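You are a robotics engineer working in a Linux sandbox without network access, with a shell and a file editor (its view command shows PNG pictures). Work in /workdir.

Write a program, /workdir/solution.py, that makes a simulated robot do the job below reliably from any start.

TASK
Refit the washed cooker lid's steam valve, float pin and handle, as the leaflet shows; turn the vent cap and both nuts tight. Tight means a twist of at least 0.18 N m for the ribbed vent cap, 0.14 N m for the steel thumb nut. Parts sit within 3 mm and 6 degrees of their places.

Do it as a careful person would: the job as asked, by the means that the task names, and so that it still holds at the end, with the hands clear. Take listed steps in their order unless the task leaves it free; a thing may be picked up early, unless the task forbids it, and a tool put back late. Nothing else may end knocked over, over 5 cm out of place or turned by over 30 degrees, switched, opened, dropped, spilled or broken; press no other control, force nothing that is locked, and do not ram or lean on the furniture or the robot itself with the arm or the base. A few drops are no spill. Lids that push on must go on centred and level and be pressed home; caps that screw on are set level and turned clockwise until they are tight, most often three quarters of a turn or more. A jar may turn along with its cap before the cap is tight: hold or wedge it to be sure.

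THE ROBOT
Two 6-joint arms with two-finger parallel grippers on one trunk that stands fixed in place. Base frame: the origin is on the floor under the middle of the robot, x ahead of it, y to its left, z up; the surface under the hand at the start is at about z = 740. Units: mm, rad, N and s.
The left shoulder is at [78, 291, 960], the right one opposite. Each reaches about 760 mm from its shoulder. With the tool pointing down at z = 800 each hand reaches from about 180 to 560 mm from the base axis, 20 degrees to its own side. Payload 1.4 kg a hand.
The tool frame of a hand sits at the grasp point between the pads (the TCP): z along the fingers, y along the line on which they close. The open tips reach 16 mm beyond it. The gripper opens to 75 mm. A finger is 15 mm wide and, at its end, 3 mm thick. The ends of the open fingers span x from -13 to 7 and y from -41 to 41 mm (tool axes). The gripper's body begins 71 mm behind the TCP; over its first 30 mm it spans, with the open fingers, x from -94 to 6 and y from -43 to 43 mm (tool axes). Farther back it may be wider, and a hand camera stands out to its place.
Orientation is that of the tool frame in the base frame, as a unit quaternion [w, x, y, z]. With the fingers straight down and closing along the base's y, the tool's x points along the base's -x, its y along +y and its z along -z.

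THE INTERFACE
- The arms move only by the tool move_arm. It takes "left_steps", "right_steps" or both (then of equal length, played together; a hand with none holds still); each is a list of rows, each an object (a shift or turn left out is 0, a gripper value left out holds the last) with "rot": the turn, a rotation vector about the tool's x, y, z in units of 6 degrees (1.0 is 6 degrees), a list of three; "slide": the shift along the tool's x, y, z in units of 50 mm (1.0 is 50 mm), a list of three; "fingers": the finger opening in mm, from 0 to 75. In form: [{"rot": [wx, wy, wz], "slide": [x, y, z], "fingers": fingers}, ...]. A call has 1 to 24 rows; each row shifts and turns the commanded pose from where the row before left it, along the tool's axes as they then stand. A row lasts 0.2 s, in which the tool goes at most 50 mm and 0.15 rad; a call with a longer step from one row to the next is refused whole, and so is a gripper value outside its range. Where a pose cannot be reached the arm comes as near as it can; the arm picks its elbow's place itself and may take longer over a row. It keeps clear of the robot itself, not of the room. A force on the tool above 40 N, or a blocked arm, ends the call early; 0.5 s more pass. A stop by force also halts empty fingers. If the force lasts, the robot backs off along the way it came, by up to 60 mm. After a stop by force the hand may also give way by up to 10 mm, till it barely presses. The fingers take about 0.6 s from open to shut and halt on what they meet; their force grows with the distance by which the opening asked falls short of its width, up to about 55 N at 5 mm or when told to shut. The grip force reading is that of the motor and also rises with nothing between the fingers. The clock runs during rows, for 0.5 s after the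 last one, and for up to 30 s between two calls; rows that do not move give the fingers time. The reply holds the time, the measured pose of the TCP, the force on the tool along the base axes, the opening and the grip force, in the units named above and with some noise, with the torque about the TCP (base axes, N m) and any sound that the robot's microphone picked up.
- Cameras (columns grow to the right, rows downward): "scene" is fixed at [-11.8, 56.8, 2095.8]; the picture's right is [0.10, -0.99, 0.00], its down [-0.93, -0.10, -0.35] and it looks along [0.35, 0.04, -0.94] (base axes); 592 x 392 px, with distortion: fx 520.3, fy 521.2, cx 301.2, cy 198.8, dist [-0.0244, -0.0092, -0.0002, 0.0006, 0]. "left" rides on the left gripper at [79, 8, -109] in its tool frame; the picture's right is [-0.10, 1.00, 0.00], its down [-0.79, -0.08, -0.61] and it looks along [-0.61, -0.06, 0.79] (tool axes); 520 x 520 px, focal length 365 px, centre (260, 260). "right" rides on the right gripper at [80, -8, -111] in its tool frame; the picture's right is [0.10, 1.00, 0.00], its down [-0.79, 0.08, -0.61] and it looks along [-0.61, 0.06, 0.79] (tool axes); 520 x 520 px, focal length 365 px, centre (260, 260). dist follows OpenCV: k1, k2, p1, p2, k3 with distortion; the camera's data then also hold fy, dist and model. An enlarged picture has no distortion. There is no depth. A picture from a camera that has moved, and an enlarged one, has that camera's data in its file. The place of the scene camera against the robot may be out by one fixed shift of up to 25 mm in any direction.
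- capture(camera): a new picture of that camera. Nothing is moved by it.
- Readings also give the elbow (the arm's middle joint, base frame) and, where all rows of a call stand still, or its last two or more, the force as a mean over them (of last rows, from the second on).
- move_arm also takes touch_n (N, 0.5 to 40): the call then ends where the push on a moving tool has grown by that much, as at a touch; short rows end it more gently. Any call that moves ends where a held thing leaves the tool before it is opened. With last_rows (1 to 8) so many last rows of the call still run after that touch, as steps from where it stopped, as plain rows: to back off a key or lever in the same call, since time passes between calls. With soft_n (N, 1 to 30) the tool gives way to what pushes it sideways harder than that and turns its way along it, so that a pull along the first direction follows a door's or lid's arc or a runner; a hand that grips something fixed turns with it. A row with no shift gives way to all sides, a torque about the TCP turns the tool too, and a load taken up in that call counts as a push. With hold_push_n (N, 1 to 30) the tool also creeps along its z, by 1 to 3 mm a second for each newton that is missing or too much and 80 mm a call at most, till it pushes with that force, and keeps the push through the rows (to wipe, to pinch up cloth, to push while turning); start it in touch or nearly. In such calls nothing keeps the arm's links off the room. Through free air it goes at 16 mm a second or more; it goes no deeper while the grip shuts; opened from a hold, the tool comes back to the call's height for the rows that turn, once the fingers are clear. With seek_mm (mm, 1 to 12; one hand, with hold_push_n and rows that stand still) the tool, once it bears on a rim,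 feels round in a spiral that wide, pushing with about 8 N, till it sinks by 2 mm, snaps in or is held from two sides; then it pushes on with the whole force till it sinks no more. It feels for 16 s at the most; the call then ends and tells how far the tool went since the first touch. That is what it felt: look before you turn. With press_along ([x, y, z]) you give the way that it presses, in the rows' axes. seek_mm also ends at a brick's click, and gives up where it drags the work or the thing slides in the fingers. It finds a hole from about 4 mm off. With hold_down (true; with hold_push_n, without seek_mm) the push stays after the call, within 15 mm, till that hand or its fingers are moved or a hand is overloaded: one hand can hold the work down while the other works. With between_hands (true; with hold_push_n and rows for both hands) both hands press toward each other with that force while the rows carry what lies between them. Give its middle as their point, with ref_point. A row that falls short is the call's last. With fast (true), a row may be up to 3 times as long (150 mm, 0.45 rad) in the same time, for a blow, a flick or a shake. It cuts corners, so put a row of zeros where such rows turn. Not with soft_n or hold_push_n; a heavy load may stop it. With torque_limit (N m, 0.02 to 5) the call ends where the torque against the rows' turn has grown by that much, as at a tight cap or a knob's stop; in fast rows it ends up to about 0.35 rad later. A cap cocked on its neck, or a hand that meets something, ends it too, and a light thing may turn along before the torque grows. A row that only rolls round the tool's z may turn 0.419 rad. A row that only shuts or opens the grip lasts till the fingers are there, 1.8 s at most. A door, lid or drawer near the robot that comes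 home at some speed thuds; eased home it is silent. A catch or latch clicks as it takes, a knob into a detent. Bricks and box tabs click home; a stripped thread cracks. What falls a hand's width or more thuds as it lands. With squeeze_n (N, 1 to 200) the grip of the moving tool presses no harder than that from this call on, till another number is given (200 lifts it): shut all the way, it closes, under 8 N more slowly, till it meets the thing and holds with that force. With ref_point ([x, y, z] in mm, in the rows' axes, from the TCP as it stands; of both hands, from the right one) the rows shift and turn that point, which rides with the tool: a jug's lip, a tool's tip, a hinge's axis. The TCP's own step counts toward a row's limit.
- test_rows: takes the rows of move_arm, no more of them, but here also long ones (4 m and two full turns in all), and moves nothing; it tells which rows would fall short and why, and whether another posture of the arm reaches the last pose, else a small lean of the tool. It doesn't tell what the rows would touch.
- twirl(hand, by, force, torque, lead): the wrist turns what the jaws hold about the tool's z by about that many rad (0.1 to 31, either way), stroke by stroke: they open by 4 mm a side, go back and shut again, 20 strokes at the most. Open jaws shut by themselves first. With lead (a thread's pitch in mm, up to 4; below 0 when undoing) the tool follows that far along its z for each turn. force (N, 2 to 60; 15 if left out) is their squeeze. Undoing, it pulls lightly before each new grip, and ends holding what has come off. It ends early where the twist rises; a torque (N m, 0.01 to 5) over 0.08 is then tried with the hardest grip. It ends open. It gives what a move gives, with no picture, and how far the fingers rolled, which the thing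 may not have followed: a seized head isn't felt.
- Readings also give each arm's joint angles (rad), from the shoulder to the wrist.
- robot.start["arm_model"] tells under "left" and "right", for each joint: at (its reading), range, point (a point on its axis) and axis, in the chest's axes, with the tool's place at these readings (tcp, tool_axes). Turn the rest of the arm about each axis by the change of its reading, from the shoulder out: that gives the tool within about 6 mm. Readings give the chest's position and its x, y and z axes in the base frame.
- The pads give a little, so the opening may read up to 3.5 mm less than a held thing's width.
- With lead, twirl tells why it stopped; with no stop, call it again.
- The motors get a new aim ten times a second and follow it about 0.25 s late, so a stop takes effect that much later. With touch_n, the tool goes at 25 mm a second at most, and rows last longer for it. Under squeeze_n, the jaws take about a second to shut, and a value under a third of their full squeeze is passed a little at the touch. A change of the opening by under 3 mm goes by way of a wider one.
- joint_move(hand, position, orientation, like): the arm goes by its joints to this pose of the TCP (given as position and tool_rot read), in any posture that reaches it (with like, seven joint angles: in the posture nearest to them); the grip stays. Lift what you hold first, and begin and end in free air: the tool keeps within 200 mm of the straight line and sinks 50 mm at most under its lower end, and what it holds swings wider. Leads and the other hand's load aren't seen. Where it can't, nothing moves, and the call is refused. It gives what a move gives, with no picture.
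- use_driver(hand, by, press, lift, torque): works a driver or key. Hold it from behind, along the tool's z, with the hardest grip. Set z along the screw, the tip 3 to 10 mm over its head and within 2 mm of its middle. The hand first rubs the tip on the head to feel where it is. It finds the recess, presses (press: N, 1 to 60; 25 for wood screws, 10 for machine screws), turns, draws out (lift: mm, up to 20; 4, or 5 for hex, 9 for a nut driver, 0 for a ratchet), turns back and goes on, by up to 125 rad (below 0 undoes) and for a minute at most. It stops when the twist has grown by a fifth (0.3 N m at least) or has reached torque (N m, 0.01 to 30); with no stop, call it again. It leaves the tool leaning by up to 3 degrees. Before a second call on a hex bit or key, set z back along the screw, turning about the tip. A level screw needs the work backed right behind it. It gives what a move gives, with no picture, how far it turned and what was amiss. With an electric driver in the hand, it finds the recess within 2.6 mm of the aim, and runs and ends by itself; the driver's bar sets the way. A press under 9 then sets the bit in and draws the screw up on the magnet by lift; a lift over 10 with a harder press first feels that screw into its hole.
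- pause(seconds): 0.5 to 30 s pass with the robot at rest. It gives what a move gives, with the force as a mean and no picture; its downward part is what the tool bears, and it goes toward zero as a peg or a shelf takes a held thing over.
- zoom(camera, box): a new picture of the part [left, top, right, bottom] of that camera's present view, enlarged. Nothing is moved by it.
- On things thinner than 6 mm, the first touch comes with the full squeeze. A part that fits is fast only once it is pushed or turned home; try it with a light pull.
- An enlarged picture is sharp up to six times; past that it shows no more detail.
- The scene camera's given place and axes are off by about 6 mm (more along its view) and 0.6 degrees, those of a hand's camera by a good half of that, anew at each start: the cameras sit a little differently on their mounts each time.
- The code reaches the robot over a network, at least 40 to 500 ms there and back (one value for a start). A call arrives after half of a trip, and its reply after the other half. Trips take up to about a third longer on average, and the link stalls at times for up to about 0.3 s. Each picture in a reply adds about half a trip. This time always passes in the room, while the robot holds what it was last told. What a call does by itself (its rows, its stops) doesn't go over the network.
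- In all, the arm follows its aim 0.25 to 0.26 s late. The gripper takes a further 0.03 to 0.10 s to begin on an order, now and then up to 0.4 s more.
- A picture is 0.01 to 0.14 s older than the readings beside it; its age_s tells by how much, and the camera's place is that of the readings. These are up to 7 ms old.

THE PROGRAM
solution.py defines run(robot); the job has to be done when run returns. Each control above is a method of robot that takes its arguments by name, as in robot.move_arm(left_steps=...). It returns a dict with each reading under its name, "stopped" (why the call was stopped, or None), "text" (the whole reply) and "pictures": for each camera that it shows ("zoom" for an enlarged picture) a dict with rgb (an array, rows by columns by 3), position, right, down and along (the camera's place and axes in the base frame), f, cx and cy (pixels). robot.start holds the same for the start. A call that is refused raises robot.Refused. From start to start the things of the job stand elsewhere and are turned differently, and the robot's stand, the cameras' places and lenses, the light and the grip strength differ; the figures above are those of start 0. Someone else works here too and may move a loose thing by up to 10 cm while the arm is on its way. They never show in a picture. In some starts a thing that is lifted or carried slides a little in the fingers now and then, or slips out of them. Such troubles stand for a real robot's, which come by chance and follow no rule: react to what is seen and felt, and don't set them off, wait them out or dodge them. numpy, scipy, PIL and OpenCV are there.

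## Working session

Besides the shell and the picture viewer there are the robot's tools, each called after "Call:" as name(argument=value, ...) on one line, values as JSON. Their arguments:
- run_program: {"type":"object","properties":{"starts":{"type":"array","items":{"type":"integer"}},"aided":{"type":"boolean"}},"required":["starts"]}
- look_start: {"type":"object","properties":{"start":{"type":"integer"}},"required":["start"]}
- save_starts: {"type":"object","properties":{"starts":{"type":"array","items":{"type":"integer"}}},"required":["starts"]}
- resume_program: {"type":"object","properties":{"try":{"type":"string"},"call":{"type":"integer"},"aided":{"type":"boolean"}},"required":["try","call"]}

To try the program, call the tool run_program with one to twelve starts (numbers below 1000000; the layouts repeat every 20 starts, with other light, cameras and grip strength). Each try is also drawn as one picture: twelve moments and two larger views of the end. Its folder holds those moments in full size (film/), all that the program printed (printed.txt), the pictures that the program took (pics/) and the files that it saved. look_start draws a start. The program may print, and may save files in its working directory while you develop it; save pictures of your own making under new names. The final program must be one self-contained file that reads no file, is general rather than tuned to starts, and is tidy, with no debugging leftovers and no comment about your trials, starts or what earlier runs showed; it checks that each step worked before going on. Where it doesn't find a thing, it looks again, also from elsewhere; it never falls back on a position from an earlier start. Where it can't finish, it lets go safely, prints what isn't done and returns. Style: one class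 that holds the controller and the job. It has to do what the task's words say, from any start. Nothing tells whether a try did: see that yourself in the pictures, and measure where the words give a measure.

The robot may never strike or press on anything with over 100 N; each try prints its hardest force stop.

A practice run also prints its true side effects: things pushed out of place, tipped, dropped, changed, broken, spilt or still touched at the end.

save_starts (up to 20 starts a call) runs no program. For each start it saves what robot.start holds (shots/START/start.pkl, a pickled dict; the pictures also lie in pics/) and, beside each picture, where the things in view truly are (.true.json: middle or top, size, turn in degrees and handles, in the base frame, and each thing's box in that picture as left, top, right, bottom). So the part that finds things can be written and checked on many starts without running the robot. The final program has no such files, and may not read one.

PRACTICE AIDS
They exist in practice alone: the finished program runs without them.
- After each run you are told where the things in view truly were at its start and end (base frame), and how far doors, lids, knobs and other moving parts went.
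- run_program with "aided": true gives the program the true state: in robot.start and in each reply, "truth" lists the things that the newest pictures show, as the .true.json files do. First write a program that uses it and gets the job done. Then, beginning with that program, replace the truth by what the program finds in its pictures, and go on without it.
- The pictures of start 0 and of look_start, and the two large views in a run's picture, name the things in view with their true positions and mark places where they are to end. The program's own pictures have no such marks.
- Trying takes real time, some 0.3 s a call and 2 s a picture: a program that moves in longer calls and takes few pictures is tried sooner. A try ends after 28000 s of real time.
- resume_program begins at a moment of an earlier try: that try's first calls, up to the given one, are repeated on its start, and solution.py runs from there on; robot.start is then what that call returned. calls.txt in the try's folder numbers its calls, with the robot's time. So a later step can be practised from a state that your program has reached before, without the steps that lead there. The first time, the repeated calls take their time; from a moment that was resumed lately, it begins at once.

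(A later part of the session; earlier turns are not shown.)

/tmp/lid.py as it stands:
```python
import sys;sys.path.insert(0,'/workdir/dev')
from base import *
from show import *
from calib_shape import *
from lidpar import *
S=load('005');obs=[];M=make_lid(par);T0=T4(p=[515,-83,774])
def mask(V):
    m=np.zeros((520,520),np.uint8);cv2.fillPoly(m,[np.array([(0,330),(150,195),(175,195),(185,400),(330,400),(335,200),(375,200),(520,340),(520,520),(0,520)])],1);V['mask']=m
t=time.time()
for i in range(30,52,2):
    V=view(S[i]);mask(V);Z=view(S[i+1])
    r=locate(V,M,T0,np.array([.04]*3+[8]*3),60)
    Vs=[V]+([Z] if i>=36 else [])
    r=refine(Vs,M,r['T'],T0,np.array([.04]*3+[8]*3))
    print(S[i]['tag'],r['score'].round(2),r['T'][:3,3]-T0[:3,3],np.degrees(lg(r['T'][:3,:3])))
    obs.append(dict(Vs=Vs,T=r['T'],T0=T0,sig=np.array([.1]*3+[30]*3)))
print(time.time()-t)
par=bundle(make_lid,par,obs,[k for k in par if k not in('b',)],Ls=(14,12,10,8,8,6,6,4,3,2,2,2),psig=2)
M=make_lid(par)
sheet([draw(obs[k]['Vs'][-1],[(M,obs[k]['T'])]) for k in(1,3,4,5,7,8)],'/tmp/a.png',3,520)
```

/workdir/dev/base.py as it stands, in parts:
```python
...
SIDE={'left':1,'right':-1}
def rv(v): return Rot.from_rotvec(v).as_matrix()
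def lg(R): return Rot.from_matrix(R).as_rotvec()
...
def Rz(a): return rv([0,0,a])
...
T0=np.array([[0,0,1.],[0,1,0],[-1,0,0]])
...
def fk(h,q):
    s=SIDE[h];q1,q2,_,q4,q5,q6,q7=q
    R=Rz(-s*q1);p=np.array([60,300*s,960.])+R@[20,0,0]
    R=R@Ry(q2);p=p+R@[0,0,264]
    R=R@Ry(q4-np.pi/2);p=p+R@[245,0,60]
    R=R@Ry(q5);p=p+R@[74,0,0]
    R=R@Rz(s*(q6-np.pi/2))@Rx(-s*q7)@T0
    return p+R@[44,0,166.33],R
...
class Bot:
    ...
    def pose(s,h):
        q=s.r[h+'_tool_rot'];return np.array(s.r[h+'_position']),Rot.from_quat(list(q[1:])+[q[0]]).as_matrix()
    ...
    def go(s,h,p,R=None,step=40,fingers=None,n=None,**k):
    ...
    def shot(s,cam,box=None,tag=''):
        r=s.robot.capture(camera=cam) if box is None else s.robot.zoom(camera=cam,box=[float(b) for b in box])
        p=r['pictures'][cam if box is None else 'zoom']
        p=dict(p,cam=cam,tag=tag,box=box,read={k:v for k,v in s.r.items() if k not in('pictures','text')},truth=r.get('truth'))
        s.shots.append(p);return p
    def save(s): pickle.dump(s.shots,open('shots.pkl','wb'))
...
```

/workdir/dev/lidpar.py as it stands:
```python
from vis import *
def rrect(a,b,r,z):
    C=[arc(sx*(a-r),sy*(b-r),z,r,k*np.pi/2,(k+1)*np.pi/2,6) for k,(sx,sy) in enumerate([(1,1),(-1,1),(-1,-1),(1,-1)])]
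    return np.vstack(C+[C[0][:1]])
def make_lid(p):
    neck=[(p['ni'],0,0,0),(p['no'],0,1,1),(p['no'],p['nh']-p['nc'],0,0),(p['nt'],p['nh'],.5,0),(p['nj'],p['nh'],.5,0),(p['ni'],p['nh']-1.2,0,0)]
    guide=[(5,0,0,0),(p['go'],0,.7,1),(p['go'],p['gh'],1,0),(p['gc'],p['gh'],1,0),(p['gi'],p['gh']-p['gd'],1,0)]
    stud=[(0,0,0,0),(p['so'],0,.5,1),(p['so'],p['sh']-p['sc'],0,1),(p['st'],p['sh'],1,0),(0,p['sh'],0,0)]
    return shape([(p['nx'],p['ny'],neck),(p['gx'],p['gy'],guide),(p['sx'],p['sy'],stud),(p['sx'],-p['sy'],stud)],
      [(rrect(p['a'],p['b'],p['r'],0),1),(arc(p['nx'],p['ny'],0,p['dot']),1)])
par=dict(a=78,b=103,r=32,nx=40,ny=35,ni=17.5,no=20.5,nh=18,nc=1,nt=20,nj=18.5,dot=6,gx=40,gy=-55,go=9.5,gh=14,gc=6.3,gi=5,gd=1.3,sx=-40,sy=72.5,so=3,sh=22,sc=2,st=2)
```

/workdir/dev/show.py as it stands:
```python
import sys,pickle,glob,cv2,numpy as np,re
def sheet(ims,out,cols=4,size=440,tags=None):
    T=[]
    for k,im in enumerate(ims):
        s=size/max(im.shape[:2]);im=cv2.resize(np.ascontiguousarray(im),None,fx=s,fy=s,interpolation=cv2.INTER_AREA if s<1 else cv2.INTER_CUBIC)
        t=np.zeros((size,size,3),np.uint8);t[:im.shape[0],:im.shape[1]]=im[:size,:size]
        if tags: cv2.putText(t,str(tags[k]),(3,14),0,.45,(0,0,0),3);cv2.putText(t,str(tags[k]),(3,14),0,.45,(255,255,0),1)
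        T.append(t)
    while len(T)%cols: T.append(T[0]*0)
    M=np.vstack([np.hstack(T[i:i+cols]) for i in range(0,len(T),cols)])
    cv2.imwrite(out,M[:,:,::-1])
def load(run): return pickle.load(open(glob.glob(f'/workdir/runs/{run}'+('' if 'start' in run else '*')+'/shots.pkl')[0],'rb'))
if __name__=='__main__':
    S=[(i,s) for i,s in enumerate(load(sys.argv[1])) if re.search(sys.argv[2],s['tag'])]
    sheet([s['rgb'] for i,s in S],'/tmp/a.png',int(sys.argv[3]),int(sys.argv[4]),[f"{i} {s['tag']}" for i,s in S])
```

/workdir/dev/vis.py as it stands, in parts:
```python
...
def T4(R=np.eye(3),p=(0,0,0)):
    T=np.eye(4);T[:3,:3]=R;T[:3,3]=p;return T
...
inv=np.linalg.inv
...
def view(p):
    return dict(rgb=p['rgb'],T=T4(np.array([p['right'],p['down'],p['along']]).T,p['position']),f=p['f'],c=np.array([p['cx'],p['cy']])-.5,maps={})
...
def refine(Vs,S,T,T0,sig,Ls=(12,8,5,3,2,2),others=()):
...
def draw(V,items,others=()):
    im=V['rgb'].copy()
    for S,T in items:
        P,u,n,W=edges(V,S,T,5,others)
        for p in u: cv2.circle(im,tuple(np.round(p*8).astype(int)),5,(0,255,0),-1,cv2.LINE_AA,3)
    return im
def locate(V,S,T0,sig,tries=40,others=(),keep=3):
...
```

View /tmp/a.png

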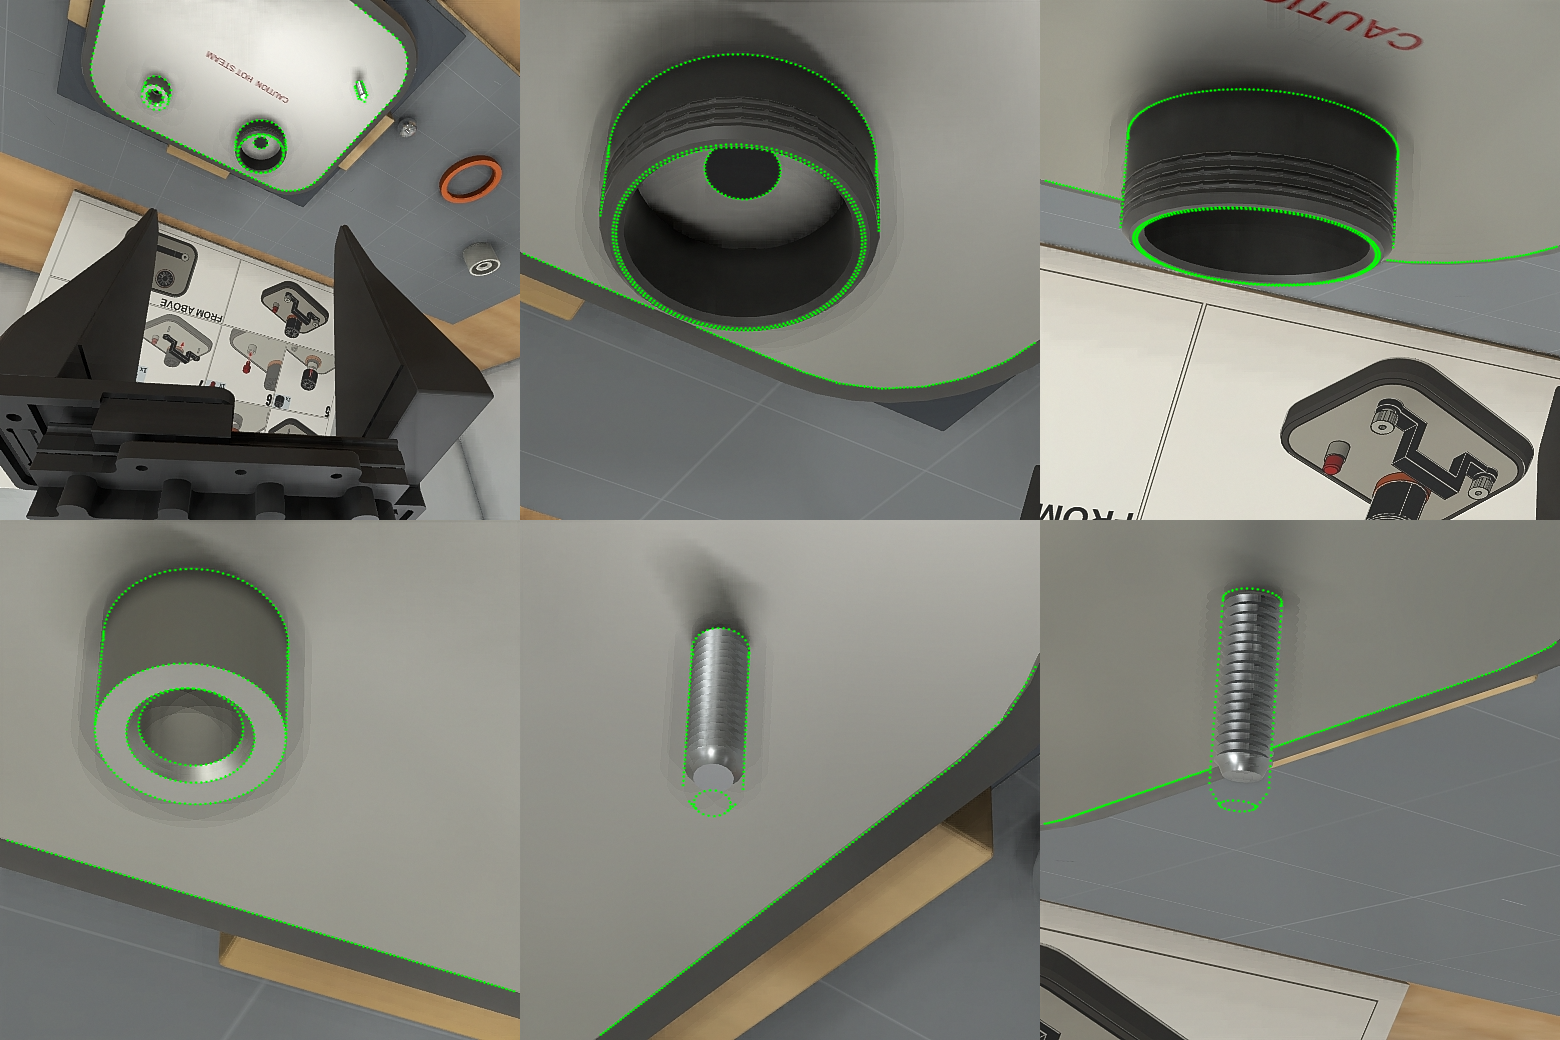

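```bash
cd /workdir; python3 - <<'EOF'
import re
s=open('dev/lidpar.py').read()
s=s.replace("p['r'],0),1)","p['r'],p['pz']),1)").replace("(p['ni'],p['nh']-1.2,0,0)","(p['ni'],p['nh']-p['nd'],.5,0)").replace("(p['no'],0,1,1),(p['no'],p['nh']-p['nc'],0,0),(p['nt'],p['nh'],.5,0)","(p['no'],0,1,1),(p['no'],8,0,0),(p['nw'],9,0,1),(p['nw'],p['nh']-p['nc'],0,0),(p['nt'],p['nh'],.5,0)")
s=s[:s.index('par=dict')]+"par=dict(pz=0,a=77,b=102,r=32,nx=40,ny=35,ni=17.3,nd=1,no=21,nw=21.3,nh=16.2,nc=1,nt=20.2,nj=18.6,dot=6,gx=40,gy=-55,go=9.5,gh=13,gc=6.4,gi=5.2,gd=1.2,sx=-40,sy=72.3,so=3,sh=18.5,sc=1.8,st=2)\n"
open('dev/lidpar.py','w').write(s)
s=open('/tmp/lid.py').read()
s=s.replace("not in('b',)","not in('nx','gx','sx','nc')").replace('Ls=(14,12,10,8,8,','Ls=(8,8,')
open('/tmp/lid.py','w').write(s)
EOF
python3 /tmp/lid.py | tail -1
cat > /tmp/cal.py <<'EOF'
import sys;sys.path.insert(0,'/workdir/dev')
from base import *
from show import *
from lidpar import *
M=make_lid(par);out={}
def mask(V):
    m=np.zeros((520,520),np.uint8);cv2.fillPoly(m,[np.array([(0,330),(150,195),(175,195),(185,400),(330,400),(335,200),(375,200),(520,340),(520,520),(0,520)])],1);V['mask']=m
for run,L in[('006_start6',(515,67)),('006_start1',(515,-33)),('006_start9',(515,67)),('006_start15',(515,-33))]:
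    for s in load(run):
        if s['tag']!='lid': continue
        V=view(s);mask(V);T0=T4(p=[*L,777.5]);h=s['cam']
        r=locate(V,M,T0,np.array([.045]*3+[12]*3),40)
        r=refine([V],M,r['T'],T0,np.array([.1]*3+[30]*3),(3,2,2))
        out.setdefault((run,h),[]).append(dict(r,V=V['T'],read=s['read'],T0=T0))
pickle.dump(out,open('/tmp/cal.pkl','wb'))
EOF
python3 /tmp/cal.py; cat > /tmp/cal2.py <<'EOF'
import sys;sys.path.insert(0,'/workdir/dev')
from base import *
from vis import *
out=pickle.load(open('/tmp/cal.pkl','rb'))
for key in list(out)[:3]:
    print(key);h=key[1]
    for r in out[key]:
        q=np.array(r['read'][h+'_joint angles']);Tt=T4(*fk(h,q)[::-1]);E=r['T0']@inv(r['T']);Tr=E@Tt
        print('%.2f'%r['score'],np.delete(q,2),'pitch %.0f'%np.degrees(q[1]+q[3]+q[4]-np.pi/2),'dp',(Tr[:3,3]-Tt[:3,3]).round(1),'rot(arm plane)',np.degrees(Rz(SIDE[h]*q[0])@lg(E[:3,:3])).round(1))
EOF
python3 /tmp/cal2.py
```

```text
pz=-0.20(0.03) a=76.71(0.07) b=101.66(0.12) r=31.42(0.14) ny=35.10(0.06) ni=17.45(0.03) nd=1.02(0.03) no=20.97(0.03) nw=21.26(0.04) nh=16.01(0.03) nt=19.77(0.03) nj=18.45(0.03) dot=6.07(0.05) gy=-54.91(0.08) go=9.48(0.01) gh=13.05(0.03) gc=6.37(0.02) gi=5.20(0.02) gd=1.24(0.02) sy=72.10(0.11) so=2.94(0.01) sh=17.81(0.05) sc=1.47(0.13) st=1.96(0.02) score [0.81 0.89 0.84 0.86 0.87 0.78 0.86 0.87 0.93 0.76 0.89 0.86 0.9  0.81 0.64 0.84 0.86 0.65 0.49]
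('006_start6', 'left')
0.65 [0.35 0.87 0.95 1.06 1.38 0.14] pitch 75 dp [ 2.  -3.9  7.7] rot(arm plane) [ 1.7 -4.  -5.6]
0.75 [0.82 0.2  1.96 0.41 2.16 0.64] pitch 57 dp [-8.2 -5.   6.9] rot(arm plane) [ 1.6  1.3 -6.6]
0.54 [0.54 0.44 1.53 0.74 1.78 0.62] pitch 65 dp [  0.2 -17.7   3.3] rot(arm plane) [ 3.7 -0.5 -3.4]
0.60 [0.7  0.84 0.61 1.48 1.92 0.34] pitch 78 dp [  7.5 -24.8  -3.3] rot(arm plane) [ 1.6  0.8 -4. ]
0.76 [0.63 0.42 1.64 0.61 1.89 0.35] pitch 63 dp [-6.2 -5.5  6.5] rot(arm plane) [ 1.3 -0.8 -7.9]
0.44 [ 0.29  0.41  1.7   0.55  1.16 -0.66] pitch 62 dp [ 12.  -12.7  23.1] rot(arm plane) [ 1.4 -2.  -3.5]
0.74 [ 0.63  0.17  2.17  0.03  1.81 -0.06] pitch 46 dp [-3.7 -6.5 13.5] rot(arm plane) [ 4.3 -1.7 -6.8]
0.85 [0.52 0.8  0.9  1.16 1.67 0.13] pitch 74 dp [-1.1 -5.3  5.6] rot(arm plane) [ 0.4 -3.1 -8. ]
0.49 [ 0.25  0.1   2.12  0.21  1.21 -0.21] pitch 49 dp [ -1.6 -13.5  20.4] rot(arm plane) [ 4.2 -4.9 -2.9]
0.46 [ 0.29  0.3   1.96  0.26  1.13 -0.76] pitch 55 dp [ 11.2 -10.9  25.7] rot(arm plane) [ 2.6 -2.2 -4.7]
0.50 [ 0.35  0.36  1.95  0.16  1.34 -0.07] pitch 52 dp [ 1.5 -7.4 15.6] rot(arm plane) [ 4.  -4.2 -3.3]
0.27 [ 0.21  0.31  1.55  0.83  1.15 -0.45] pitch 65 dp [ 8.3 -9.8 19.7] rot(arm plane) [ 1.6 -1.6 -0.5]
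0.72 [ 0.41  0.09  2.28 -0.05  1.46 -0.11] pitch 43 dp [-2.5 -1.5 16.2] rot(arm plane) [ 4.7 -4.9 -6.9]
0.75 [ 0.78  0.17  2.22 -0.01  2.08  0.17] pitch 46 dp [-5.6 -7.7 10.8] rot(arm plane) [ 3.7  0.6 -6.1]
('006_start6', 'right')
0.83 [ 0.58  0.92  0.54  1.3   1.36 -0.46] pitch 68 dp [-1.7 -0.8  2.1] rot(arm plane) [-3.   0.6  0.3]
0.81 [0.65 0.32 1.61 0.56 1.54 0.14] pitch 53 dp [-0.8 -1.1  0.7] rot(arm plane) [-2.7  0.8 -0.1]
0.77 [0.8  0.3  1.64 0.58 1.84 0.71] pitch 55 dp [ 0.2 -1.5  1.4] rot(arm plane) [-2.8  1.1  0.1]
0.76 [0.95 0.29 1.76 0.48 2.1  0.97] pitch 55 dp [ 1. -2.  2.] rot(arm plane) [-2.8  1.5  0.1]
0.81 [0.91 0.22 2.01 0.16 2.03 0.69] pitch 47 dp [-0.6 -1.   1.4] rot(arm plane) [-2.7  1.5  0. ]
0.83 [0.79 0.76 0.79 1.17 1.81 0.43] pitch 66 dp [-1.5  2.2  2.2] rot(arm plane) [-2.8  1.1  0.5]
0.80 [0.81 0.78 1.2  0.67 2.01 0.78] pitch 62 dp [ 0.5 -0.8  2.4] rot(arm plane) [-2.8  1.2  0.3]
0.84 [0.57 0.88 0.74 1.12 1.41 0.21] pitch 67 dp [-0.6  0.8  1.3] rot(arm plane) [-2.9  0.6  0.4]
0.83 [ 0.64  0.73  1.1   0.84  1.41 -0.52] pitch 63 dp [-1.4 -1.2  0.9] rot(arm plane) [-2.8  0.8  0.1]
0.83 [ 0.56  0.81  1.08  0.76  1.32 -0.1 ] pitch 62 dp [-1.5  0.8  0.8] rot(arm plane) [-2.9  0.6  0.2]
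0.78 [0.94 0.31 1.84 0.29 2.01 0.14] pitch 50 dp [-1.5 -1.4  0.9] rot(arm plane) [-2.7  1.3  0.2]
0.79 [0.89 0.53 1.61 0.34 1.98 0.11] pitch 52 dp [-2.5  0.3  1.5] rot(arm plane) [-2.7  1.3  0.2]
0.81 [ 0.59  0.76  0.74  1.23  1.35 -0.67] pitch 67 dp [-3.   0.9  2.7] rot(arm plane) [-3.   0.6  0.4]
0.80 [ 0.37  0.37  1.81  0.27  1.02 -0.28] pitch 50 dp [-1.   0.  -0.4] rot(arm plane) [-2.4  0.3 -0.1]
('006_start1', 'left')
0.69 [0.94 0.37 1.74 0.46 2.14 0.61] pitch 57 dp [ -3.  -17.2  17.5] rot(arm plane) [-1.2 -4.6  1.1]
0.80 [0.69 0.66 1.17 0.86 1.77 0.62] pitch 64 dp [ -3.4 -13.4  11.3] rot(arm plane) [-0.3 -5.8  0.8]
0.54 [0.77 0.62 1.32 0.71 1.87 0.34] pitch 62 dp [  7.1 -13.1   9.7] rot(arm plane) [-1.2 -4.  -0.2]
0.82 [ 0.47  0.6   1.4   0.64  1.17 -0.64] pitch 61 dp [ -3.7 -13.2  13.9] rot(arm plane) [-0.2 -5.6  0.9]
0.24 [ 0.77  0.35  1.94  0.08  1.8  -0.07] pitch 46 dp [15.8 -2.3  7.2] rot(arm plane) [-1.7 -0.2  0.8]
0.24 [ 0.43  0.3   1.9   0.23  1.22 -0.17] pitch 49 dp [ -4.6  -2.6 -13.1] rot(arm plane) [-1.3 -3.4 -1.8]
0.72 [ 0.46  0.48  1.71  0.33  1.14 -0.74] pitch 54 dp [ -3.  -12.5  19.3] rot(arm plane) [ 0.1 -4.8  1.1]
0.70 [ 0.52  0.53  1.7   0.24  1.34 -0.06] pitch 51 dp [ -0.9 -11.3  18.4] rot(arm plane) [-0.1 -4.5  1.1]
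0.82 [ 0.39  0.52  1.29  0.89  1.16 -0.42] pitch 65 dp [ -1.7 -10.9  12.1] rot(arm plane) [-0.2 -5.7  0.8]
0.20 [ 0.57  0.27  2.08 -0.03  1.45 -0.11] pitch 43 dp [  5.  -12.5  15.7] rot(arm plane) [1.5 0.7 0.4]
0.27 [0.89 0.33 2.02 0.01 2.05 0.14] pitch 45 dp [21.4 11.1  8. ] rot(arm plane) [-0.1 -1.3  0.3]
0.20 [0.73 0.75 0.85 1.17 1.79 0.46] pitch 69 dp [21.7 10.5  9.4] rot(arm plane) [ 1.3 -1.  -1.9]
0.23 [ 0.66  0.24  1.71  0.54  1.59 -0.15] pitch 53 dp [-7.4 10.5 -9.4] rot(arm plane) [-1.4 -1.3  3.3]
0.40 [ 0.51  0.24  1.73  0.57  1.3  -0.72] pitch 55 dp [ 4.  -4.9 19.3] rot(arm plane) [-1.8 -3.4  0.9]
```

```bash
cd /workdir; sed -i "s/^par=dict.*/par=dict(pz=-.1,a=76.8,b=101.8,r=31.6,nx=40,ny=35,ni=17.45,nd=1,no=21,nw=21.25,nh=16,nc=1,nt=19.8,nj=18.45,dot=6,gx=40,gy=-55,go=9.5,gh=13,gc=6.4,gi=5.2,gd=1.2,sx=-40,sy=72,so=2.95,sh=17.9,sc=1.5,st=2)/" dev/lidpar.py
cat > /tmp/cal3.py <<'EOF'
import sys;sys.path.insert(0,'/workdir/dev')
from base import *
from vis import *
from show import load
from lidpar import make_lid,par
from scipy.optimize import least_squares
M=make_lid(par)
def mask(V):
    m=np.zeros((520,520),np.uint8);cv2.fillPoly(m,[np.array([(0,330),(150,195),(175,195),(185,400),(330,400),(335,200),(375,200),(520,340),(520,520),(0,520)])],1);V['mask']=m
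J=[0,1,3,4,5,6]
def grav(h,q):
    q1,q2,_,q4,q5,q6,q7=q;e=q2+q4-np.pi/2;ph=e+q5
    t5=np.cos(ph)*(.3+.7*np.sin(q6));t4=(245*np.cos(e)+60*np.sin(e))/252*2.5+t5;t2=np.sin(q2)*3.5+t4
    return np.array([0,t2,0,t4,t5,np.sin(ph)*0,0])
def model(h,q,x):
    d=np.zeros(7);d[J]=x[:6]+x[12:18]*(q[J]-[.5,.5,1.5,.6,1.57,0]);d[[1,3,4]]+=x[18:21]*(grav(h,q)[[1,3,4]]-[4,2.8,.4])
    p,R=fk(h,q+d);T=T4(R,p)@T4(rv(x[6:9]),x[9:12])
    B=T4(p=[60,300*SIDE[h],920]);return B@T4(rv(x[21:24]),x[24:27])@inv(B)@T
def fit(h,rs,sig,pr=False):
    sig=np.array(sig);fr=sig>0
    def full(y): x=np.zeros(27);x[fr]=y*sig[fr];return x
    def err(x):
        E=[]
        for r in rs:
            q=np.array(r['read'][h+'_joint angles']);Tt=T4(*fk(h,q)[::-1]);Tc=inv(Tt)@r['V']
            Tm=r['T0']@inv(r['T'])@Tt;Tp=model(h,q,x)
            E.append(np.r_[np.degrees(lg(Tm[:3,:3]@Tp[:3,:3].T)),Tm[:3,3]-Tp[:3,3]])
        return np.array(E)
    o=least_squares(lambda y:np.r_[(err(full(y))/([.15]*3+[.6]*3)).ravel(),y],np.zeros(fr.sum()),loss='soft_l1')
    return full(o.x),err(full(o.x))
BASE=[.05]*6+[.007]*3+[3]*3
if __name__=='__main__':
  out=pickle.load(open('/tmp/cal.pkl','rb'))
  for (run,h),rs in out.items():
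    S=[s for s in load(run) if s['tag']=='lid' and s['cam']==h]
    for it in range(2):
        th=min(.7,np.sort([r['score'] for r in rs])[-3]-.001)
        x,e=fit(h,[r for r in rs if r['score']>th],BASE+[0]*15)
        for r,s in zip(rs,S):
            q=np.array(r['read'][h+'_joint angles']);Tt=T4(*fk(h,q)[::-1]);T=Tt@inv(model(h,q,x))@r['T0']
            V=view(s);mask(V)
            n=locate(V,M,T,np.array([.01]*3+[4]*3),8,keep=2);n=refine([V],M,n['T'],T,np.array([.1]*3+[30]*3),(3,2,2))
            if n['score']>r['score']-.02: r.update(n)
    print(run,h,np.round([r['score'] for r in rs],2))
  pickle.dump(out,open('/tmp/cal_b.pkl','wb'))
EOF
python3 /tmp/cal3.py; cat > /tmp/cal4.py <<'EOF'
from cal3 import *
out=pickle.load(open('/tmp/cal_b.pkl','rb'))
for (run,h),rs in out.items():
    rs=[r for r in rs if r['score']>.65];print(run,h,len(rs))
    for name,sig in[('off',BASE+[0]*15),('off+tool',[.05]*6+[.05]*3+[10]*3+[0]*15),('+gain',BASE+[.03]*6+[0]*9),('+grav',BASE+[0]*6+[.01]*3+[0]*6),('+base',BASE+[0]*9+[.01]*3+[3]*3)]:
        x,e=fit(h,rs,sig);print('  ',name,np.sqrt((e**2).mean(0)),*( (np.degrees(x[:9]).round(1),x[9:12].round(1)) if 'off' in name else (x[12:27][np.array(sig[12:])>0]*100,)))
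EOF
cd /tmp; python3 cal4.py
```

```text
006_start6 left [0.84 0.77 0.79 0.82 0.77 0.83 0.75 0.85 0.76 0.79 0.78 0.8  0.72 0.76]
006_start6 right [0.84 0.82 0.78 0.77 0.82 0.83 0.81 0.85 0.83 0.84 0.79 0.79 0.82 0.81]
006_start1 left [0.73 0.8  0.77 0.83 0.76 0.76 0.76 0.8  0.82 0.73 0.75 0.81 0.75 0.81]
006_start1 right [0.73 0.77 0.78 0.76 0.81 0.81 0.8  0.77 0.78 0.76 0.76 0.75 0.82 0.83]
006_start9 left [0.82 0.78 0.79 0.82 0.78 0.8  0.76 0.84 0.75 0.77 0.78 0.78 0.76 0.75]
006_start9 right [0.15 0.76 0.77 0.76 0.77 0.8  0.81 0.83 0.8  0.79 0.77 0.77 0.27 0.77]
006_start15 left [0.78 0.8  0.8  0.86 0.78 0.79 0.82 0.81 0.82 0.79 0.75 0.81 0.78 0.8 ]
006_start15 right [0.71 0.73 0.75 0.74 0.8  0.79 0.79 0.76 0.78 0.73 0.74 0.73 0.81 0.82]
006_start6 left 14
   off [0.26 0.2  0.26 1.16 2.59 3.89] [ 0.  -2.2  2.1 -3.6 -3.3 -7.9 -1.1  0.2  0.1] [ 2.8 -1.1 -3.9]
   off+tool [0.26 0.2  0.25 1.17 2.58 3.88] [ 0.  -2.2  2.1 -3.6 -3.3 -4.3 -1.1  0.1  3.7] [ 2.8  1.9 -4. ]
   +gain [0.24 0.26 0.31 0.86 1.97 1.82] [ 1.94 -0.98 -3.39 -3.31  0.35  0.82]
   +grav [0.36 0.43 0.24 1.19 2.67 1.28] [1.09 0.15 2.07]
   +base [0.14 0.21 0.17 0.95 1.02 0.86] [    1.05    -0.89     0.06 -1799.75   -46.82     2.81]
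006_start6 right 14
   off [0.1  0.06 0.24 0.76 0.92 1.25] [ 0.7  0.3 -0.2  0.8  2.6 -1.   0.   0.  -0. ] [-2.8  2.8 -1.7]
   off+tool [0.1  0.06 0.24 0.77 0.91 1.26] [ 0.7  0.3 -0.2  0.8  2.6 -0.4  0.   0.  -0.6] [-2.9  2.5 -1.8]
   +gain [0.08 0.06 0.21 0.64 0.96 0.8 ] [ 0.45  0.66  1.38  1.04  0.33 -0.42]
   +grav [0.1  0.08 0.24 0.74 0.9  0.87] [-0.27  0.36 -0.16]
   +base [0.07 0.05 0.17 0.53 0.81 0.3 ] [ -0.76  -1.12   0.05 384.19  30.58  22.42]
006_start1 left 14
   off [0.45 0.33 0.2  1.57 2.7  2.88] [ 1.3 -3.   3.3 -5.9  0.2  1.7 -1.  -0.1 -0. ] [ 1.2 -1.8 -2.3]
   off+tool [0.46 0.33 0.2  1.59 2.68 2.86] [ 1.3 -3.   3.3 -5.9  0.1  0.9 -1.  -0.1 -0.8] [ 1.1 -2.3 -2.5]
   +gain [0.49 0.41 0.25 1.36 2.3  2.45] [ 1.74  0.2  -2.17 -1.94  0.31  0.32]
   +grav [0.54 0.42 0.2  1.52 2.7  1.95] [0.71 0.41 0.11]
   +base [0.29 0.32 0.18 0.9  1.44 2.33] [    0.53    -1.11     0.03 -2381.31   -56.26   -37.72]
006_start1 right 14
   off [0.14 0.26 0.28 1.18 1.68 2.22] [ 0.   1.2 -1.1  2.   1.3 -2.7 -0.4  0.2 -0. ] [-8.1 -0.6  0.9]
   off+tool [0.15 0.26 0.28 1.19 1.67 2.22] [ 0.   1.2 -1.1  2.   1.3 -1.4 -0.4  0.2 -1.3] [-8.1 -1.3  0.9]
   +gain [0.18 0.33 0.26 1.14 1.54 1.53] [ 0.06  0.58  1.62  1.11 -0.02 -0.3 ]
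   +grav [0.19 0.35 0.28 1.17 1.7  1.54] [-0.6  -0.59 -0.55]
   +base [0.12 0.28 0.15 0.88 0.99 1.61] [ -1.61  -0.32   0.02 833.14  12.68 299.59]
006_start9 left 14
   off [0.08 0.06 0.14 0.7  1.04 0.53] [-0.  -0.2  0.3 -0.1  0.  -1.4 -0.5 -0.4  0. ] [ 3.9 -0.7 -1.1]
   off+tool [0.08 0.06 0.14 0.7  1.04 0.52] [-0.  -0.1  0.2 -0.1  0.  -0.7 -0.5 -0.4  0.7] [ 3.9 -0.2 -1.1]
   +gain [0.08 0.06 0.14 0.65 1.07 0.33] [ 0.18  0.18 -0.33 -0.58  0.07 -0.13]
   +grav [0.08 0.06 0.14 0.7  1.06 0.37] [ 0.12 -0.29  0.67]
   +base [0.06 0.05 0.13 0.63 0.97 0.24] [   0.44   -0.73    0.01 -129.72  -39.38   74.63]
006_start9 right 12
   off [0.83 1.01 0.24 4.09 3.3  7.36] [-1.6  1.6 -2.   6.3 -0.5  1.9 -1.   0.1  0. ] [-5.7 -1.3  3.7]
   off+tool [0.83 1.01 0.24 4.09 3.31 7.36] [-1.6  1.6 -2.   6.3 -0.4  1.  -1.1  0.1  1. ] [-5.8 -0.7  3.8]
   +gain [0.78 1.04 0.22 4.06 3.28 7.21] [-1.74  0.14  2.02  3.25 -1.4  -0.65]
   +grav [0.82 0.98 0.23 3.72 3.34 6.99] [-0.63 -3.69 -1.43]
   +base [0.73 0.99 0.17 3.92 2.56 7.23] [   -0.34     0.39     0.05  2470.14 -1053.04  -107.73]
006_start15 left 14
   off [0.15 0.1  0.09 1.09 1.56 1.89] [ 0.7 -1.7  1.7 -2.8 -0.1 -2.  -0.6 -0.2  0. ] [ 6.7 -0.4 -1.2]
   off+tool [0.16 0.1  0.09 1.07 1.56 1.88] [ 0.7 -1.6  1.7 -2.8 -0.2 -1.1 -0.7 -0.3  1. ] [ 6.7  0.4 -1.3]
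   +gain [0.19 0.14 0.11 1.03 1.41 0.76] [ 0.37  0.44 -1.58 -1.52 -0.32  0.21]
   +grav [0.23 0.17 0.09 0.98 1.6  0.83] [ 0.61 -0.14  0.19]
   +base [0.06 0.05 0.12 0.6  0.86 0.23] [    0.55    -1.01     0.02 -1333.72    29.28    79.02]
006_start15 right 14
   off [0.07 0.09 0.26 0.89 1.3  0.89] [-0.1 -0.8  1.1 -1.2 -0.1  3.1  0.  -0.2  0.1] [ 3.7 -2.5 -3. ]
   off+tool [0.07 0.09 0.26 0.88 1.3  0.88] [-0.1 -0.8  1.1 -1.2 -0.1  1.5  0.  -0.2  1.6] [ 3.8 -1.3 -3.1]
   +gain [0.08 0.07 0.18 0.62 1.07 0.45] [ 1.71  0.61 -0.36 -0.52 -0.6   0.29]
   +grav [0.07 0.09 0.26 0.89 1.25 0.39] [ 0.2  -0.91  0.15]
   +base [0.05 0.09 0.17 0.61 0.81 0.37] [  -1.16   -0.41    0.   -346.42 -514.96  116.4 ]
```

```bash
cd /tmp; cat > /tmp/cal4.py <<'EOF'
from cal3 import *
out=pickle.load(open('/tmp/cal_b.pkl','rb'))
for (run,h),rs in out.items():
    rs=[r for r in rs if r['score']>.65];print(run,h,len(rs))
    for name,sig in[('shift',BASE+[0]*12+[30]*3),('+rot',BASE+[0]*9+[.01]*3+[30]*3),('+rot+grav',BASE+[0]*6+[.01]*3+[.01]*3+[30]*3),('+gain',BASE+[.03]*6+[0]*6+[30]*3)]:
        x,e=fit(h,rs,sig);print('  ',name,np.sqrt((e**2).mean(0)),*((np.degrees(x[:9]).round(1),x[9:12].round(1),x[24:].round(1),np.degrees(x[21:24]).round(1)) if name in('+rot',) else ()))
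EOF
python3 cal4.py
```

```text
006_start6 left 14
   shift [0.14 0.22 0.21 0.95 1.23 1.09]
   +rot [0.14 0.21 0.17 0.95 1.02 0.86] [-1.1  0.1 -0.2 -3.6 -3.8 -8.4 -0.3  0.2  0. ] [-3.3  1.9 -1.1] [-18.5  -1.   -0. ] [ 0.6 -0.5  0. ]
   +rot+grav [0.14 0.14 0.18 0.86 0.97 0.72]
   +gain [0.14 0.17 0.2  0.89 1.24 1.18]
006_start6 right 14
   shift [0.09 0.05 0.24 0.56 0.9  0.75]
   +rot [0.07 0.06 0.17 0.53 0.81 0.3 ] [ 0.8  0.1  0.3  0.7  2.  -0.5  0.  -0.  -0. ] [-1.6  2.4 -2.2] [4.2 0.1 0.2] [-0.4 -0.6  0. ]
   +rot+grav [0.07 0.05 0.16 0.52 0.81 0.29]
   +gain [0.09 0.05 0.17 0.54 0.91 0.75]
006_start1 left 14
   shift [0.28 0.34 0.18 0.88 1.72 2.17]
   +rot [0.28 0.33 0.18 0.87 1.48 2.35] [-0.5  0.1  0.  -5.7 -0.6  0.8 -0.1  0.  -0. ] [-5.   1.4  0.9] [-24.8  -1.4  -0.5] [ 0.3 -0.6  0. ]
   +rot+grav [0.28 0.32 0.18 0.87 1.45 2.32]
   +gain [0.27 0.32 0.16 0.89 1.73 2.14]
006_start1 right 14
   shift [0.13 0.25 0.26 0.86 1.38 1.61]
   +rot [0.11 0.28 0.15 0.86 1.   1.64] [ 0.4  0.1  0.4  1.5  0.6 -2.1 -0.4 -0.  -0. ] [-4.1 -0.9  1.7] [ 8.8 -0.5  4.6] [-1.  -0.2  0. ]
   +rot+grav [0.11 0.28 0.15 0.85 1.   1.65]
   +gain [0.13 0.24 0.18 0.99 1.32 1.45]
006_start9 left 14
   shift [0.07 0.06 0.14 0.7  1.06 0.44]
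   +rot [0.06 0.05 0.13 0.63 0.97 0.23] [-0.2  0.2  0.2 -0.3 -0.2 -1.3 -0.4 -0.4  0. ] [ 4.  -0.1 -0.2] [-1.5 -0.6  1.1] [ 0.3 -0.4  0. ]
   +rot+grav [0.07 0.05 0.13 0.61 0.97 0.2 ]
   +gain [0.07 0.06 0.14 0.61 1.07 0.35]
006_start9 right 12
   shift [0.73 0.99 0.18 3.91 2.58 7.23]
   +rot [0.73 0.99 0.17 3.91 2.58 7.23] [ 0.9  0.2 -0.6  6.7 -0.4  4.1  0.  -0.5  0. ] [-0.3  0.5 -0.7] [ 25.7 -11.6  -1.8] [-0.2  0.2  0. ]
   +rot+grav [0.68 0.92 0.17 3.63 2.39 6.91]
   +gain [0.72 0.98 0.11 3.93 2.56 7.28]
006_start15 left 14
   shift [0.07 0.06 0.09 0.73 1.11 0.57]
   +rot [0.06 0.05 0.12 0.6  0.86 0.19] [-0.3  0.2 -0.1 -2.8 -0.7 -2.4 -0.1 -0.2  0. ] [3.7 1.3 1.1] [-13.9   0.    1.4] [ 0.3 -0.5  0. ]
   +rot+grav [0.06 0.05 0.12 0.57 0.85 0.17]
   +gain [0.07 0.06 0.09 0.71 1.08 0.56]
006_start15 right 14
   shift [0.06 0.08 0.26 0.69 1.09 0.42]
   +rot [0.05 0.09 0.16 0.62 0.8  0.4 ] [ 0.1 -0.   0.1 -1.1 -0.7  3.5  0.  -0.2  0.1] [ 2.1 -2.9 -1.8] [-3.5 -5.6  2. ] [-0.7 -0.2  0. ]
   +rot+grav [0.05 0.08 0.16 0.57 0.8  0.4 ]
   +gain [0.07 0.07 0.17 0.59 1.08 0.45]
```

```bash
cd /tmp; cat > /tmp/cal5.py <<'EOF'
from cal3 import *
out=pickle.load(open('/tmp/cal_b.pkl','rb'))
for (run,h) in [('006_start1','left'),('006_start9','right'),('006_start15','right')]:
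    rs=[r for r in out[run,h] if r['score']>.65];print(run,h,len(rs))
    x,e=fit(h,rs,BASE+[0]*9+[.01]*3+[30]*3);qp=None
    for r,ee in zip(rs,e):
        q=np.array(r['read'][h+'_joint angles']);A=Rz(SIDE[h]*q[0])
        print('%.2f'%r['score'],np.delete(q,2),'pitch %.0f'%np.degrees(q[1]+q[3]+q[4]-np.pi/2),np.sign(np.delete(q-qp,2)).astype(int) if qp is not None else '',A@ee[:3],A@ee[3:]);qp=q
EOF
python3 cal5.py
```

```text
006_start1 left 14
0.73 [0.94 0.37 1.74 0.46 2.14 0.61] pitch 57  [ 0.09 -0.01  0.06] [-1.03  0.4  -0.04]
0.80 [0.69 0.66 1.17 0.86 1.77 0.62] pitch 64 [-1  1 -1  1 -1  1] [ 0.06  0.09 -0.17] [-0.98 -1.81 -0.01]
0.77 [0.77 0.62 1.32 0.71 1.87 0.34] pitch 62 [ 1 -1  1 -1  1 -1] [-0.05  0.27  0.25] [-0.13  0.31 -0.57]
0.83 [ 0.47  0.6   1.4   0.64  1.17 -0.64] pitch 61 [-1 -1  1 -1 -1 -1] [ 0.06 -0.01 -0.01] [-0.87 -1.32 -0.3 ]
0.76 [ 0.77  0.35  1.94  0.08  1.8  -0.07] pitch 46 [ 1 -1  1 -1  1  1] [-0.16 -0.05 -0.13] [-0.04  1.24 -0.29]
0.76 [ 0.43  0.3   1.9   0.23  1.22 -0.17] pitch 49 [-1 -1 -1  1 -1 -1] [-0.14 -0.05 -0.06] [-0.01  1.09 -0.28]
0.76 [ 0.46  0.48  1.71  0.33  1.14 -0.74] pitch 54 [ 1  1 -1  1 -1 -1] [-0.03 -0.09  0.28] [-0.34  1.03 -0.19]
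0.80 [ 0.52  0.53  1.7   0.24  1.34 -0.06] pitch 51 [ 1  1 -1 -1  1  1] [ 0.   -0.01  0.1 ] [-0.21  0.97 -0.21]
0.82 [ 0.39  0.52  1.29  0.89  1.16 -0.42] pitch 65 [-1 -1 -1  1 -1 -1] [ 0.06 -0.06 -0.14] [-0.79 -0.81 -0.15]
0.73 [ 0.57  0.27  2.08 -0.03  1.45 -0.11] pitch 43 [ 1 -1  1 -1  1  1] [-0.27  0.04 -0.14] [0.25 1.23 0.09]
0.75 [0.89 0.33 2.02 0.01 2.05 0.14] pitch 45 [ 1  1 -1  1  1  1] [0.02 0.07 0.36] [ 0.76 -0.16  0.27]
0.81 [0.73 0.75 0.85 1.17 1.79 0.46] pitch 69 [-1  1 -1  1 -1  1] [ 0.05 -1.53 -0.26] [ 3.6  -2.81  8.69]
0.75 [ 0.66  0.24  1.71  0.54  1.59 -0.15] pitch 53 [-1 -1  1 -1 -1 -1] [ 0.01  0.03 -0.04] [ 0.02 -1.85  0.58]
0.81 [ 0.51  0.24  1.73  0.57  1.3  -0.72] pitch 55 [-1 -1  1  1 -1 -1] [0.02 0.   0.14] [ 0.05 -0.67  0.62]
006_start9 right 12
0.76 [0.65 0.33 1.61 0.58 1.55 0.14] pitch 54  [-0.05 -4.17 -0.11] [15.45 -1.23 24.64]
0.77 [0.8  0.31 1.64 0.58 1.84 0.72] pitch 55 [ 1 -1  1  1  1  1] [ 0.08 -0.06 -0.04] [-0.08 -0.29 -0.01]
0.76 [0.95 0.3  1.75 0.5  2.1  0.97] pitch 56 [ 1 -1  1 -1  1  1] [0.   0.04 0.06] [-0.06 -0.47 -0.52]
0.77 [0.91 0.23 2.   0.16 2.04 0.7 ] pitch 47 [-1 -1  1 -1 -1 -1] [0.01 0.   0.3 ] [-0.45  0.71 -0.64]
0.80 [0.8  0.75 0.81 1.16 1.81 0.43] pitch 66 [-1  1 -1  1 -1 -1] [0.03 0.21 0.07] [1.22 1.43 0.08]
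0.81 [0.82 0.78 1.2  0.67 2.01 0.78] pitch 62 [ 1  1  1 -1  1  1] [0.03 0.04 0.03] [ 0.49 -0.85  0.69]
0.83 [0.56 0.85 0.8  1.07 1.41 0.21] pitch 66 [-1  1 -1  1 -1 -1] [-0.05  0.74 -0.03] [-3.01  0.35 -4.36]
0.80 [ 0.64  0.73  1.1   0.85  1.41 -0.52] pitch 63 [ 1 -1  1 -1  1 -1] [ 0.12  0.2  -0.36] [ 0.41 -2.35 -0.03]
0.79 [ 0.57  0.8   1.08  0.77  1.33 -0.1 ] pitch 62 [-1  1 -1 -1 -1  1] [-0.09 -0.18  0.05] [-0.11  0.3   0.16]
0.77 [0.95 0.31 1.83 0.3  2.02 0.15] pitch 50 [ 1 -1  1 -1  1  1] [-0.05 -0.12  0.07] [ 0.   -0.21 -0.12]
0.77 [0.89 0.52 1.62 0.34 1.98 0.11] pitch 52 [-1  1 -1  1 -1 -1] [-0.08 -0.08  0.14] [0.46 1.55 0.52]
0.77 [ 0.37  0.37  1.81  0.27  1.02 -0.28] pitch 50 [-1 -1  1 -1 -1 -1] [-0.04  0.02 -0.32] [-0.33  0.11 -0.09]
006_start15 right 14
0.71 [0.84 0.09 1.99 0.48 2.12 1.  ] pitch 57  [ 0.02 -0.    0.07] [-0.05 -0.79  0.15]
0.73 [0.8  0.01 2.22 0.16 2.06 0.73] pitch 47 [-1 -1  1 -1 -1 -1] [-0.02  0.05  0.02] [ 0.69 -0.26 -0.5 ]
0.75 [0.66 0.46 1.26 1.02 1.82 0.45] pitch 67 [-1  1 -1  1 -1 -1] [-0.01 -0.04  0.1 ] [-0.54  1.98  0.35]
0.74 [0.68 0.56 1.57 0.53 2.02 0.79] pitch 62 [ 1  1  1 -1  1  1] [0.14 0.15 0.09] [-0.02 -0.52  0.62]
0.80 [0.4  0.55 1.28 0.89 1.4  0.2 ] pitch 66 [-1 -1 -1  1 -1 -1] [-0.06  0.01  0.02] [-0.36  0.66 -0.17]
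0.79 [0.43 0.94 0.73 1.22 1.44 0.31] pitch 76 [ 1  1 -1  1  1  1] [ 0.06  0.13 -0.12] [ 0.11 -1.37 -0.19]
0.79 [ 0.48  0.48  1.49  0.71  1.41 -0.53] pitch 63 [ 1 -1  1 -1 -1 -1] [-0.01 -0.08 -0.26] [-0.53 -1.03 -0.25]
0.76 [ 0.28  0.75  1.09  1.01  1.05 -0.61] pitch 74 [-1  1 -1  1 -1 -1] [ 0.04 -0.1  -0.02] [ 0.09  0.26 -0.63]
0.78 [ 0.4   0.57  1.49  0.6   1.31 -0.11] pitch 63 [ 1 -1  1 -1  1  1] [ 0.   -0.13 -0.25] [-0.17 -0.96 -0.77]
0.73 [0.84 0.11 2.08 0.26 2.04 0.18] pitch 50 [ 1 -1  1 -1  1  1] [-0.01 -0.07  0.31] [-0.32 -0.41  0.11]
0.74 [0.76 0.33 1.91 0.25 1.99 0.13] pitch 53 [-1  1 -1 -1 -1 -1] [ 0.03 -0.    0.33] [0.41 1.26 0.24]
0.73 [0.8  0.65 1.12 1.09 2.08 0.83] pitch 74 [ 1  1 -1  1  1  1] [-0.06 -0.06 -0.07] [-0.24  0.36  0.15]
0.81 [0.58 0.59 1.   1.18 1.66 0.22] pitch 69 [-1 -1 -1  1 -1 -1] [-0.06  0.07 -0.03] [0.07 1.19 0.39]
0.82 [ 0.58  0.79  0.69  1.37  1.58 -0.41] pitch 73 [ 0  1 -1  1 -1 -1] [-0.04  0.16 -0.06] [ 0.34 -0.04  0.2 ]
```

```bash
cd /tmp; cat > /tmp/cal6.py <<'EOF'
from cal3 import *
from show import sheet
out=pickle.load(open('/tmp/cal_b.pkl','rb'));ims=[]
for (run,h),ks in [(('006_start1','left'),[10,11]),(('006_start9','right'),[0,1,2,7,12])]:
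    S=[s for s in load(run) if s['tag']=='lid' and s['cam']==h]
    for k in ks:
        r=out[run,h][k]
        q=np.array(r['read'][h+'_joint angles']);Tt=T4(*fk(h,q)[::-1]);print(k,r['score'].round(2),(inv(Tt)@r['V'])[:3,3],r['read']['clock'],r['read'][h+'_position'],r['read'][h+'_contact_force'],r['read'][h+'_moment'])
        if k in(0,1,11): ims.append(draw(view(S[k]),[(M,r['T'])]))
sheet(ims,'/tmp/a.png',3,520)
EOF
python3 cal6.py
```

```text
10 0.75 [  80.88    8.33 -111.35] 46.2 [400.0, -4.9, 891.7] [-1.1, 2.2, -0.3] [-0.04, -0.02, -0.08]
11 0.81 [  79.49    8.45 -111.7 ] 47.8 [442.9, -17.2, 968.3] [-4.5, 4.1, -1.4] [-0.04, -0.03, 0.04]
0 0.15 [  79.45   -7.09 -115.32] 67.3 [486.6, 3.5, 969.8] [-4.1, -3.0, -1.9] [0.02, -0.06, -0.07]
1 0.76 [  78.64   -7.47 -112.76] 69.4 [421.8, -13.4, 960.1] [3.3, 2.7, 0.9] [-0.03, 0.01, 0.07]
2 0.77 [  80.62   -8.16 -110.74] 71.2 [395.4, 18.0, 959.5] [1.6, 1.0, -1.4] [0.03, -0.01, 0.1]
7 0.83 [  82.28   -8.38 -110.07] 80.0 [484.0, 9.8, 941.2] [-8.2, -4.1, -2.8] [-0.01, -0.05, -0.08]
12 0.27 [  82.67   -7.32 -107.78] 90.0 [477.0, -7.9, 992.3] [-7.3, -4.1, -4.2] [0.02, -0.05, -0.07]
```

View /tmp/a.png

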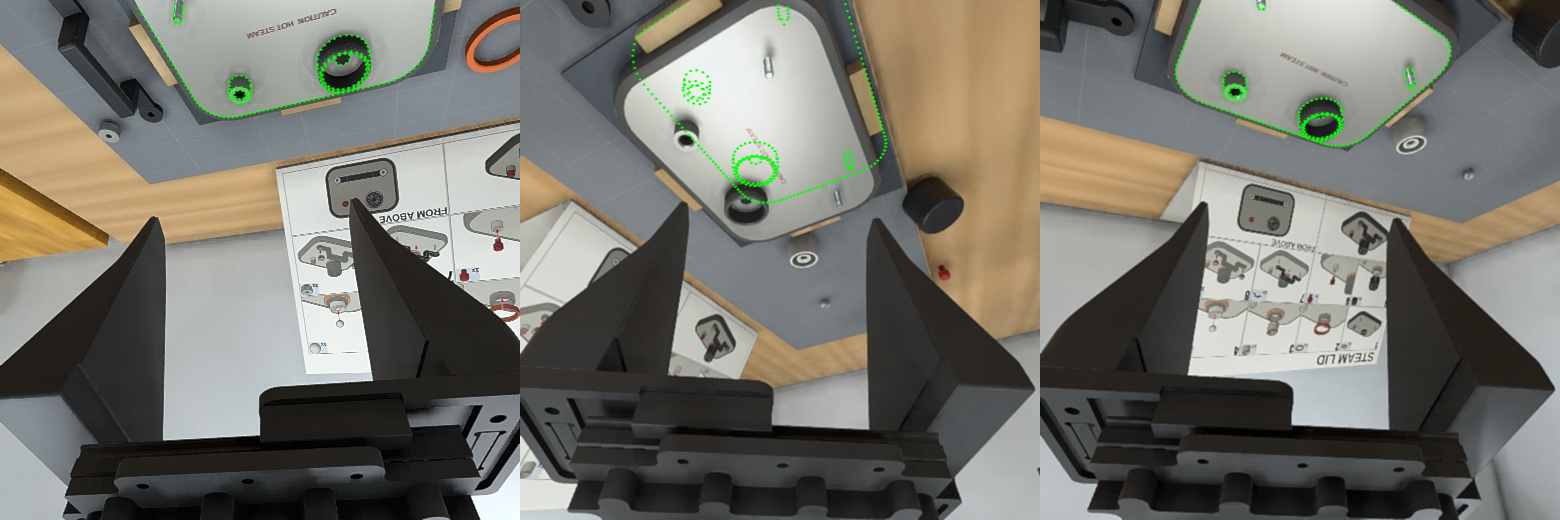

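```bash
cd /workdir; sed -n '56,64p' runs/006_start9/calls.txt | cut -c1-200; cat > solution.py <<'EOF'
import sys;sys.path.insert(0,'/workdir/dev')
from base import *
def run(robot):
    b=Bot(robot)
    b.r=robot.pause(seconds=.5) if 0 else b.r
    for i in range(4):
        b.shot('right',None,'a');b.r=robot.pause(seconds=.5)
    p,R=b.pose('right');b.cmd['right']=(p,R)
    for d in([0,0,-30],[0,0,-60],[0,0,0],[-40,0,0],[-80,0,0],[0,0,0]):
        b.go('right',p+d,R,step=10);b.shot('right',None,'b');b.r=robot.pause(seconds=1);b.shot('right',None,'c')
    b.save()
EOF
```

```text
56 59.8 s capture
57 61.3 s move_arm
58 61.5 s capture
59 64.2 s move_arm
60 67.3 s move_arm
61 67.5 s capture
62 69.4 s move_arm
63 69.6 s capture
64 71.2 s move_arm
```

Call:
resume_program(try="006_start9", call=60)

```text
start 9: the program ran to its end; ended at 97 s after 32 calls; force stops 0; side effects: none; picture: runs/007_start9/film.png
truly, at the start (base frame, mm): orange sealing ring middle [429.0, 581.0, 753.0], turned -32.0 degrees; steam valve body middle [547.0, 226.0, 766.0], turned 11.0 degrees; steel valve ball middle [577.0, 390.0, 760.0], turned -81.0 degrees; red float pin middle [393.0, 414.0, 751.0], turned 57.0 degrees; bow handle middle [578.0, -149.0, 772.0], turned -77.0 degrees; ribbed vent cap middle [391.0, 227.0, 766.0], turned -37.0 degrees; steel thumb nut middle [386.0, -209.0, 747.0], turned -50.0 degrees; steel thumb nut middle [516.0, -196.0, 747.0], turned -26.0 degrees; spare cooker lid middle [515.0, 67.0, 776.0], turned -90.0 degrees; grey work board middle [560.0, 197.0, 755.0], turned -90.0 degrees
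truly, at the end (base frame, mm): orange sealing ring middle [429.0, 581.0, 753.0], turned -32.0 degrees; steam valve body middle [547.0, 226.0, 766.0], turned 11.0 degrees; steel valve ball middle [577.0, 390.0, 760.0], turned -81.0 degrees; red float pin middle [393.0, 414.0, 751.0], turned 57.0 degrees; bow handle middle [578.0, -149.0, 772.0], turned -77.0 degrees; ribbed vent cap middle [391.0, 227.0, 766.0], turned -37.0 degrees; steel thumb nut middle [386.0, -209.0, 747.0], turned -50.0 degrees; steel thumb nut middle [516.0, -196.0, 747.0], turned -26.0 degrees; spare cooker lid middle [515.0, 67.0, 776.0], turned -90.0 degrees; grey work board middle [560.0, 197.0, 755.0], turned -90.0 degrees
```

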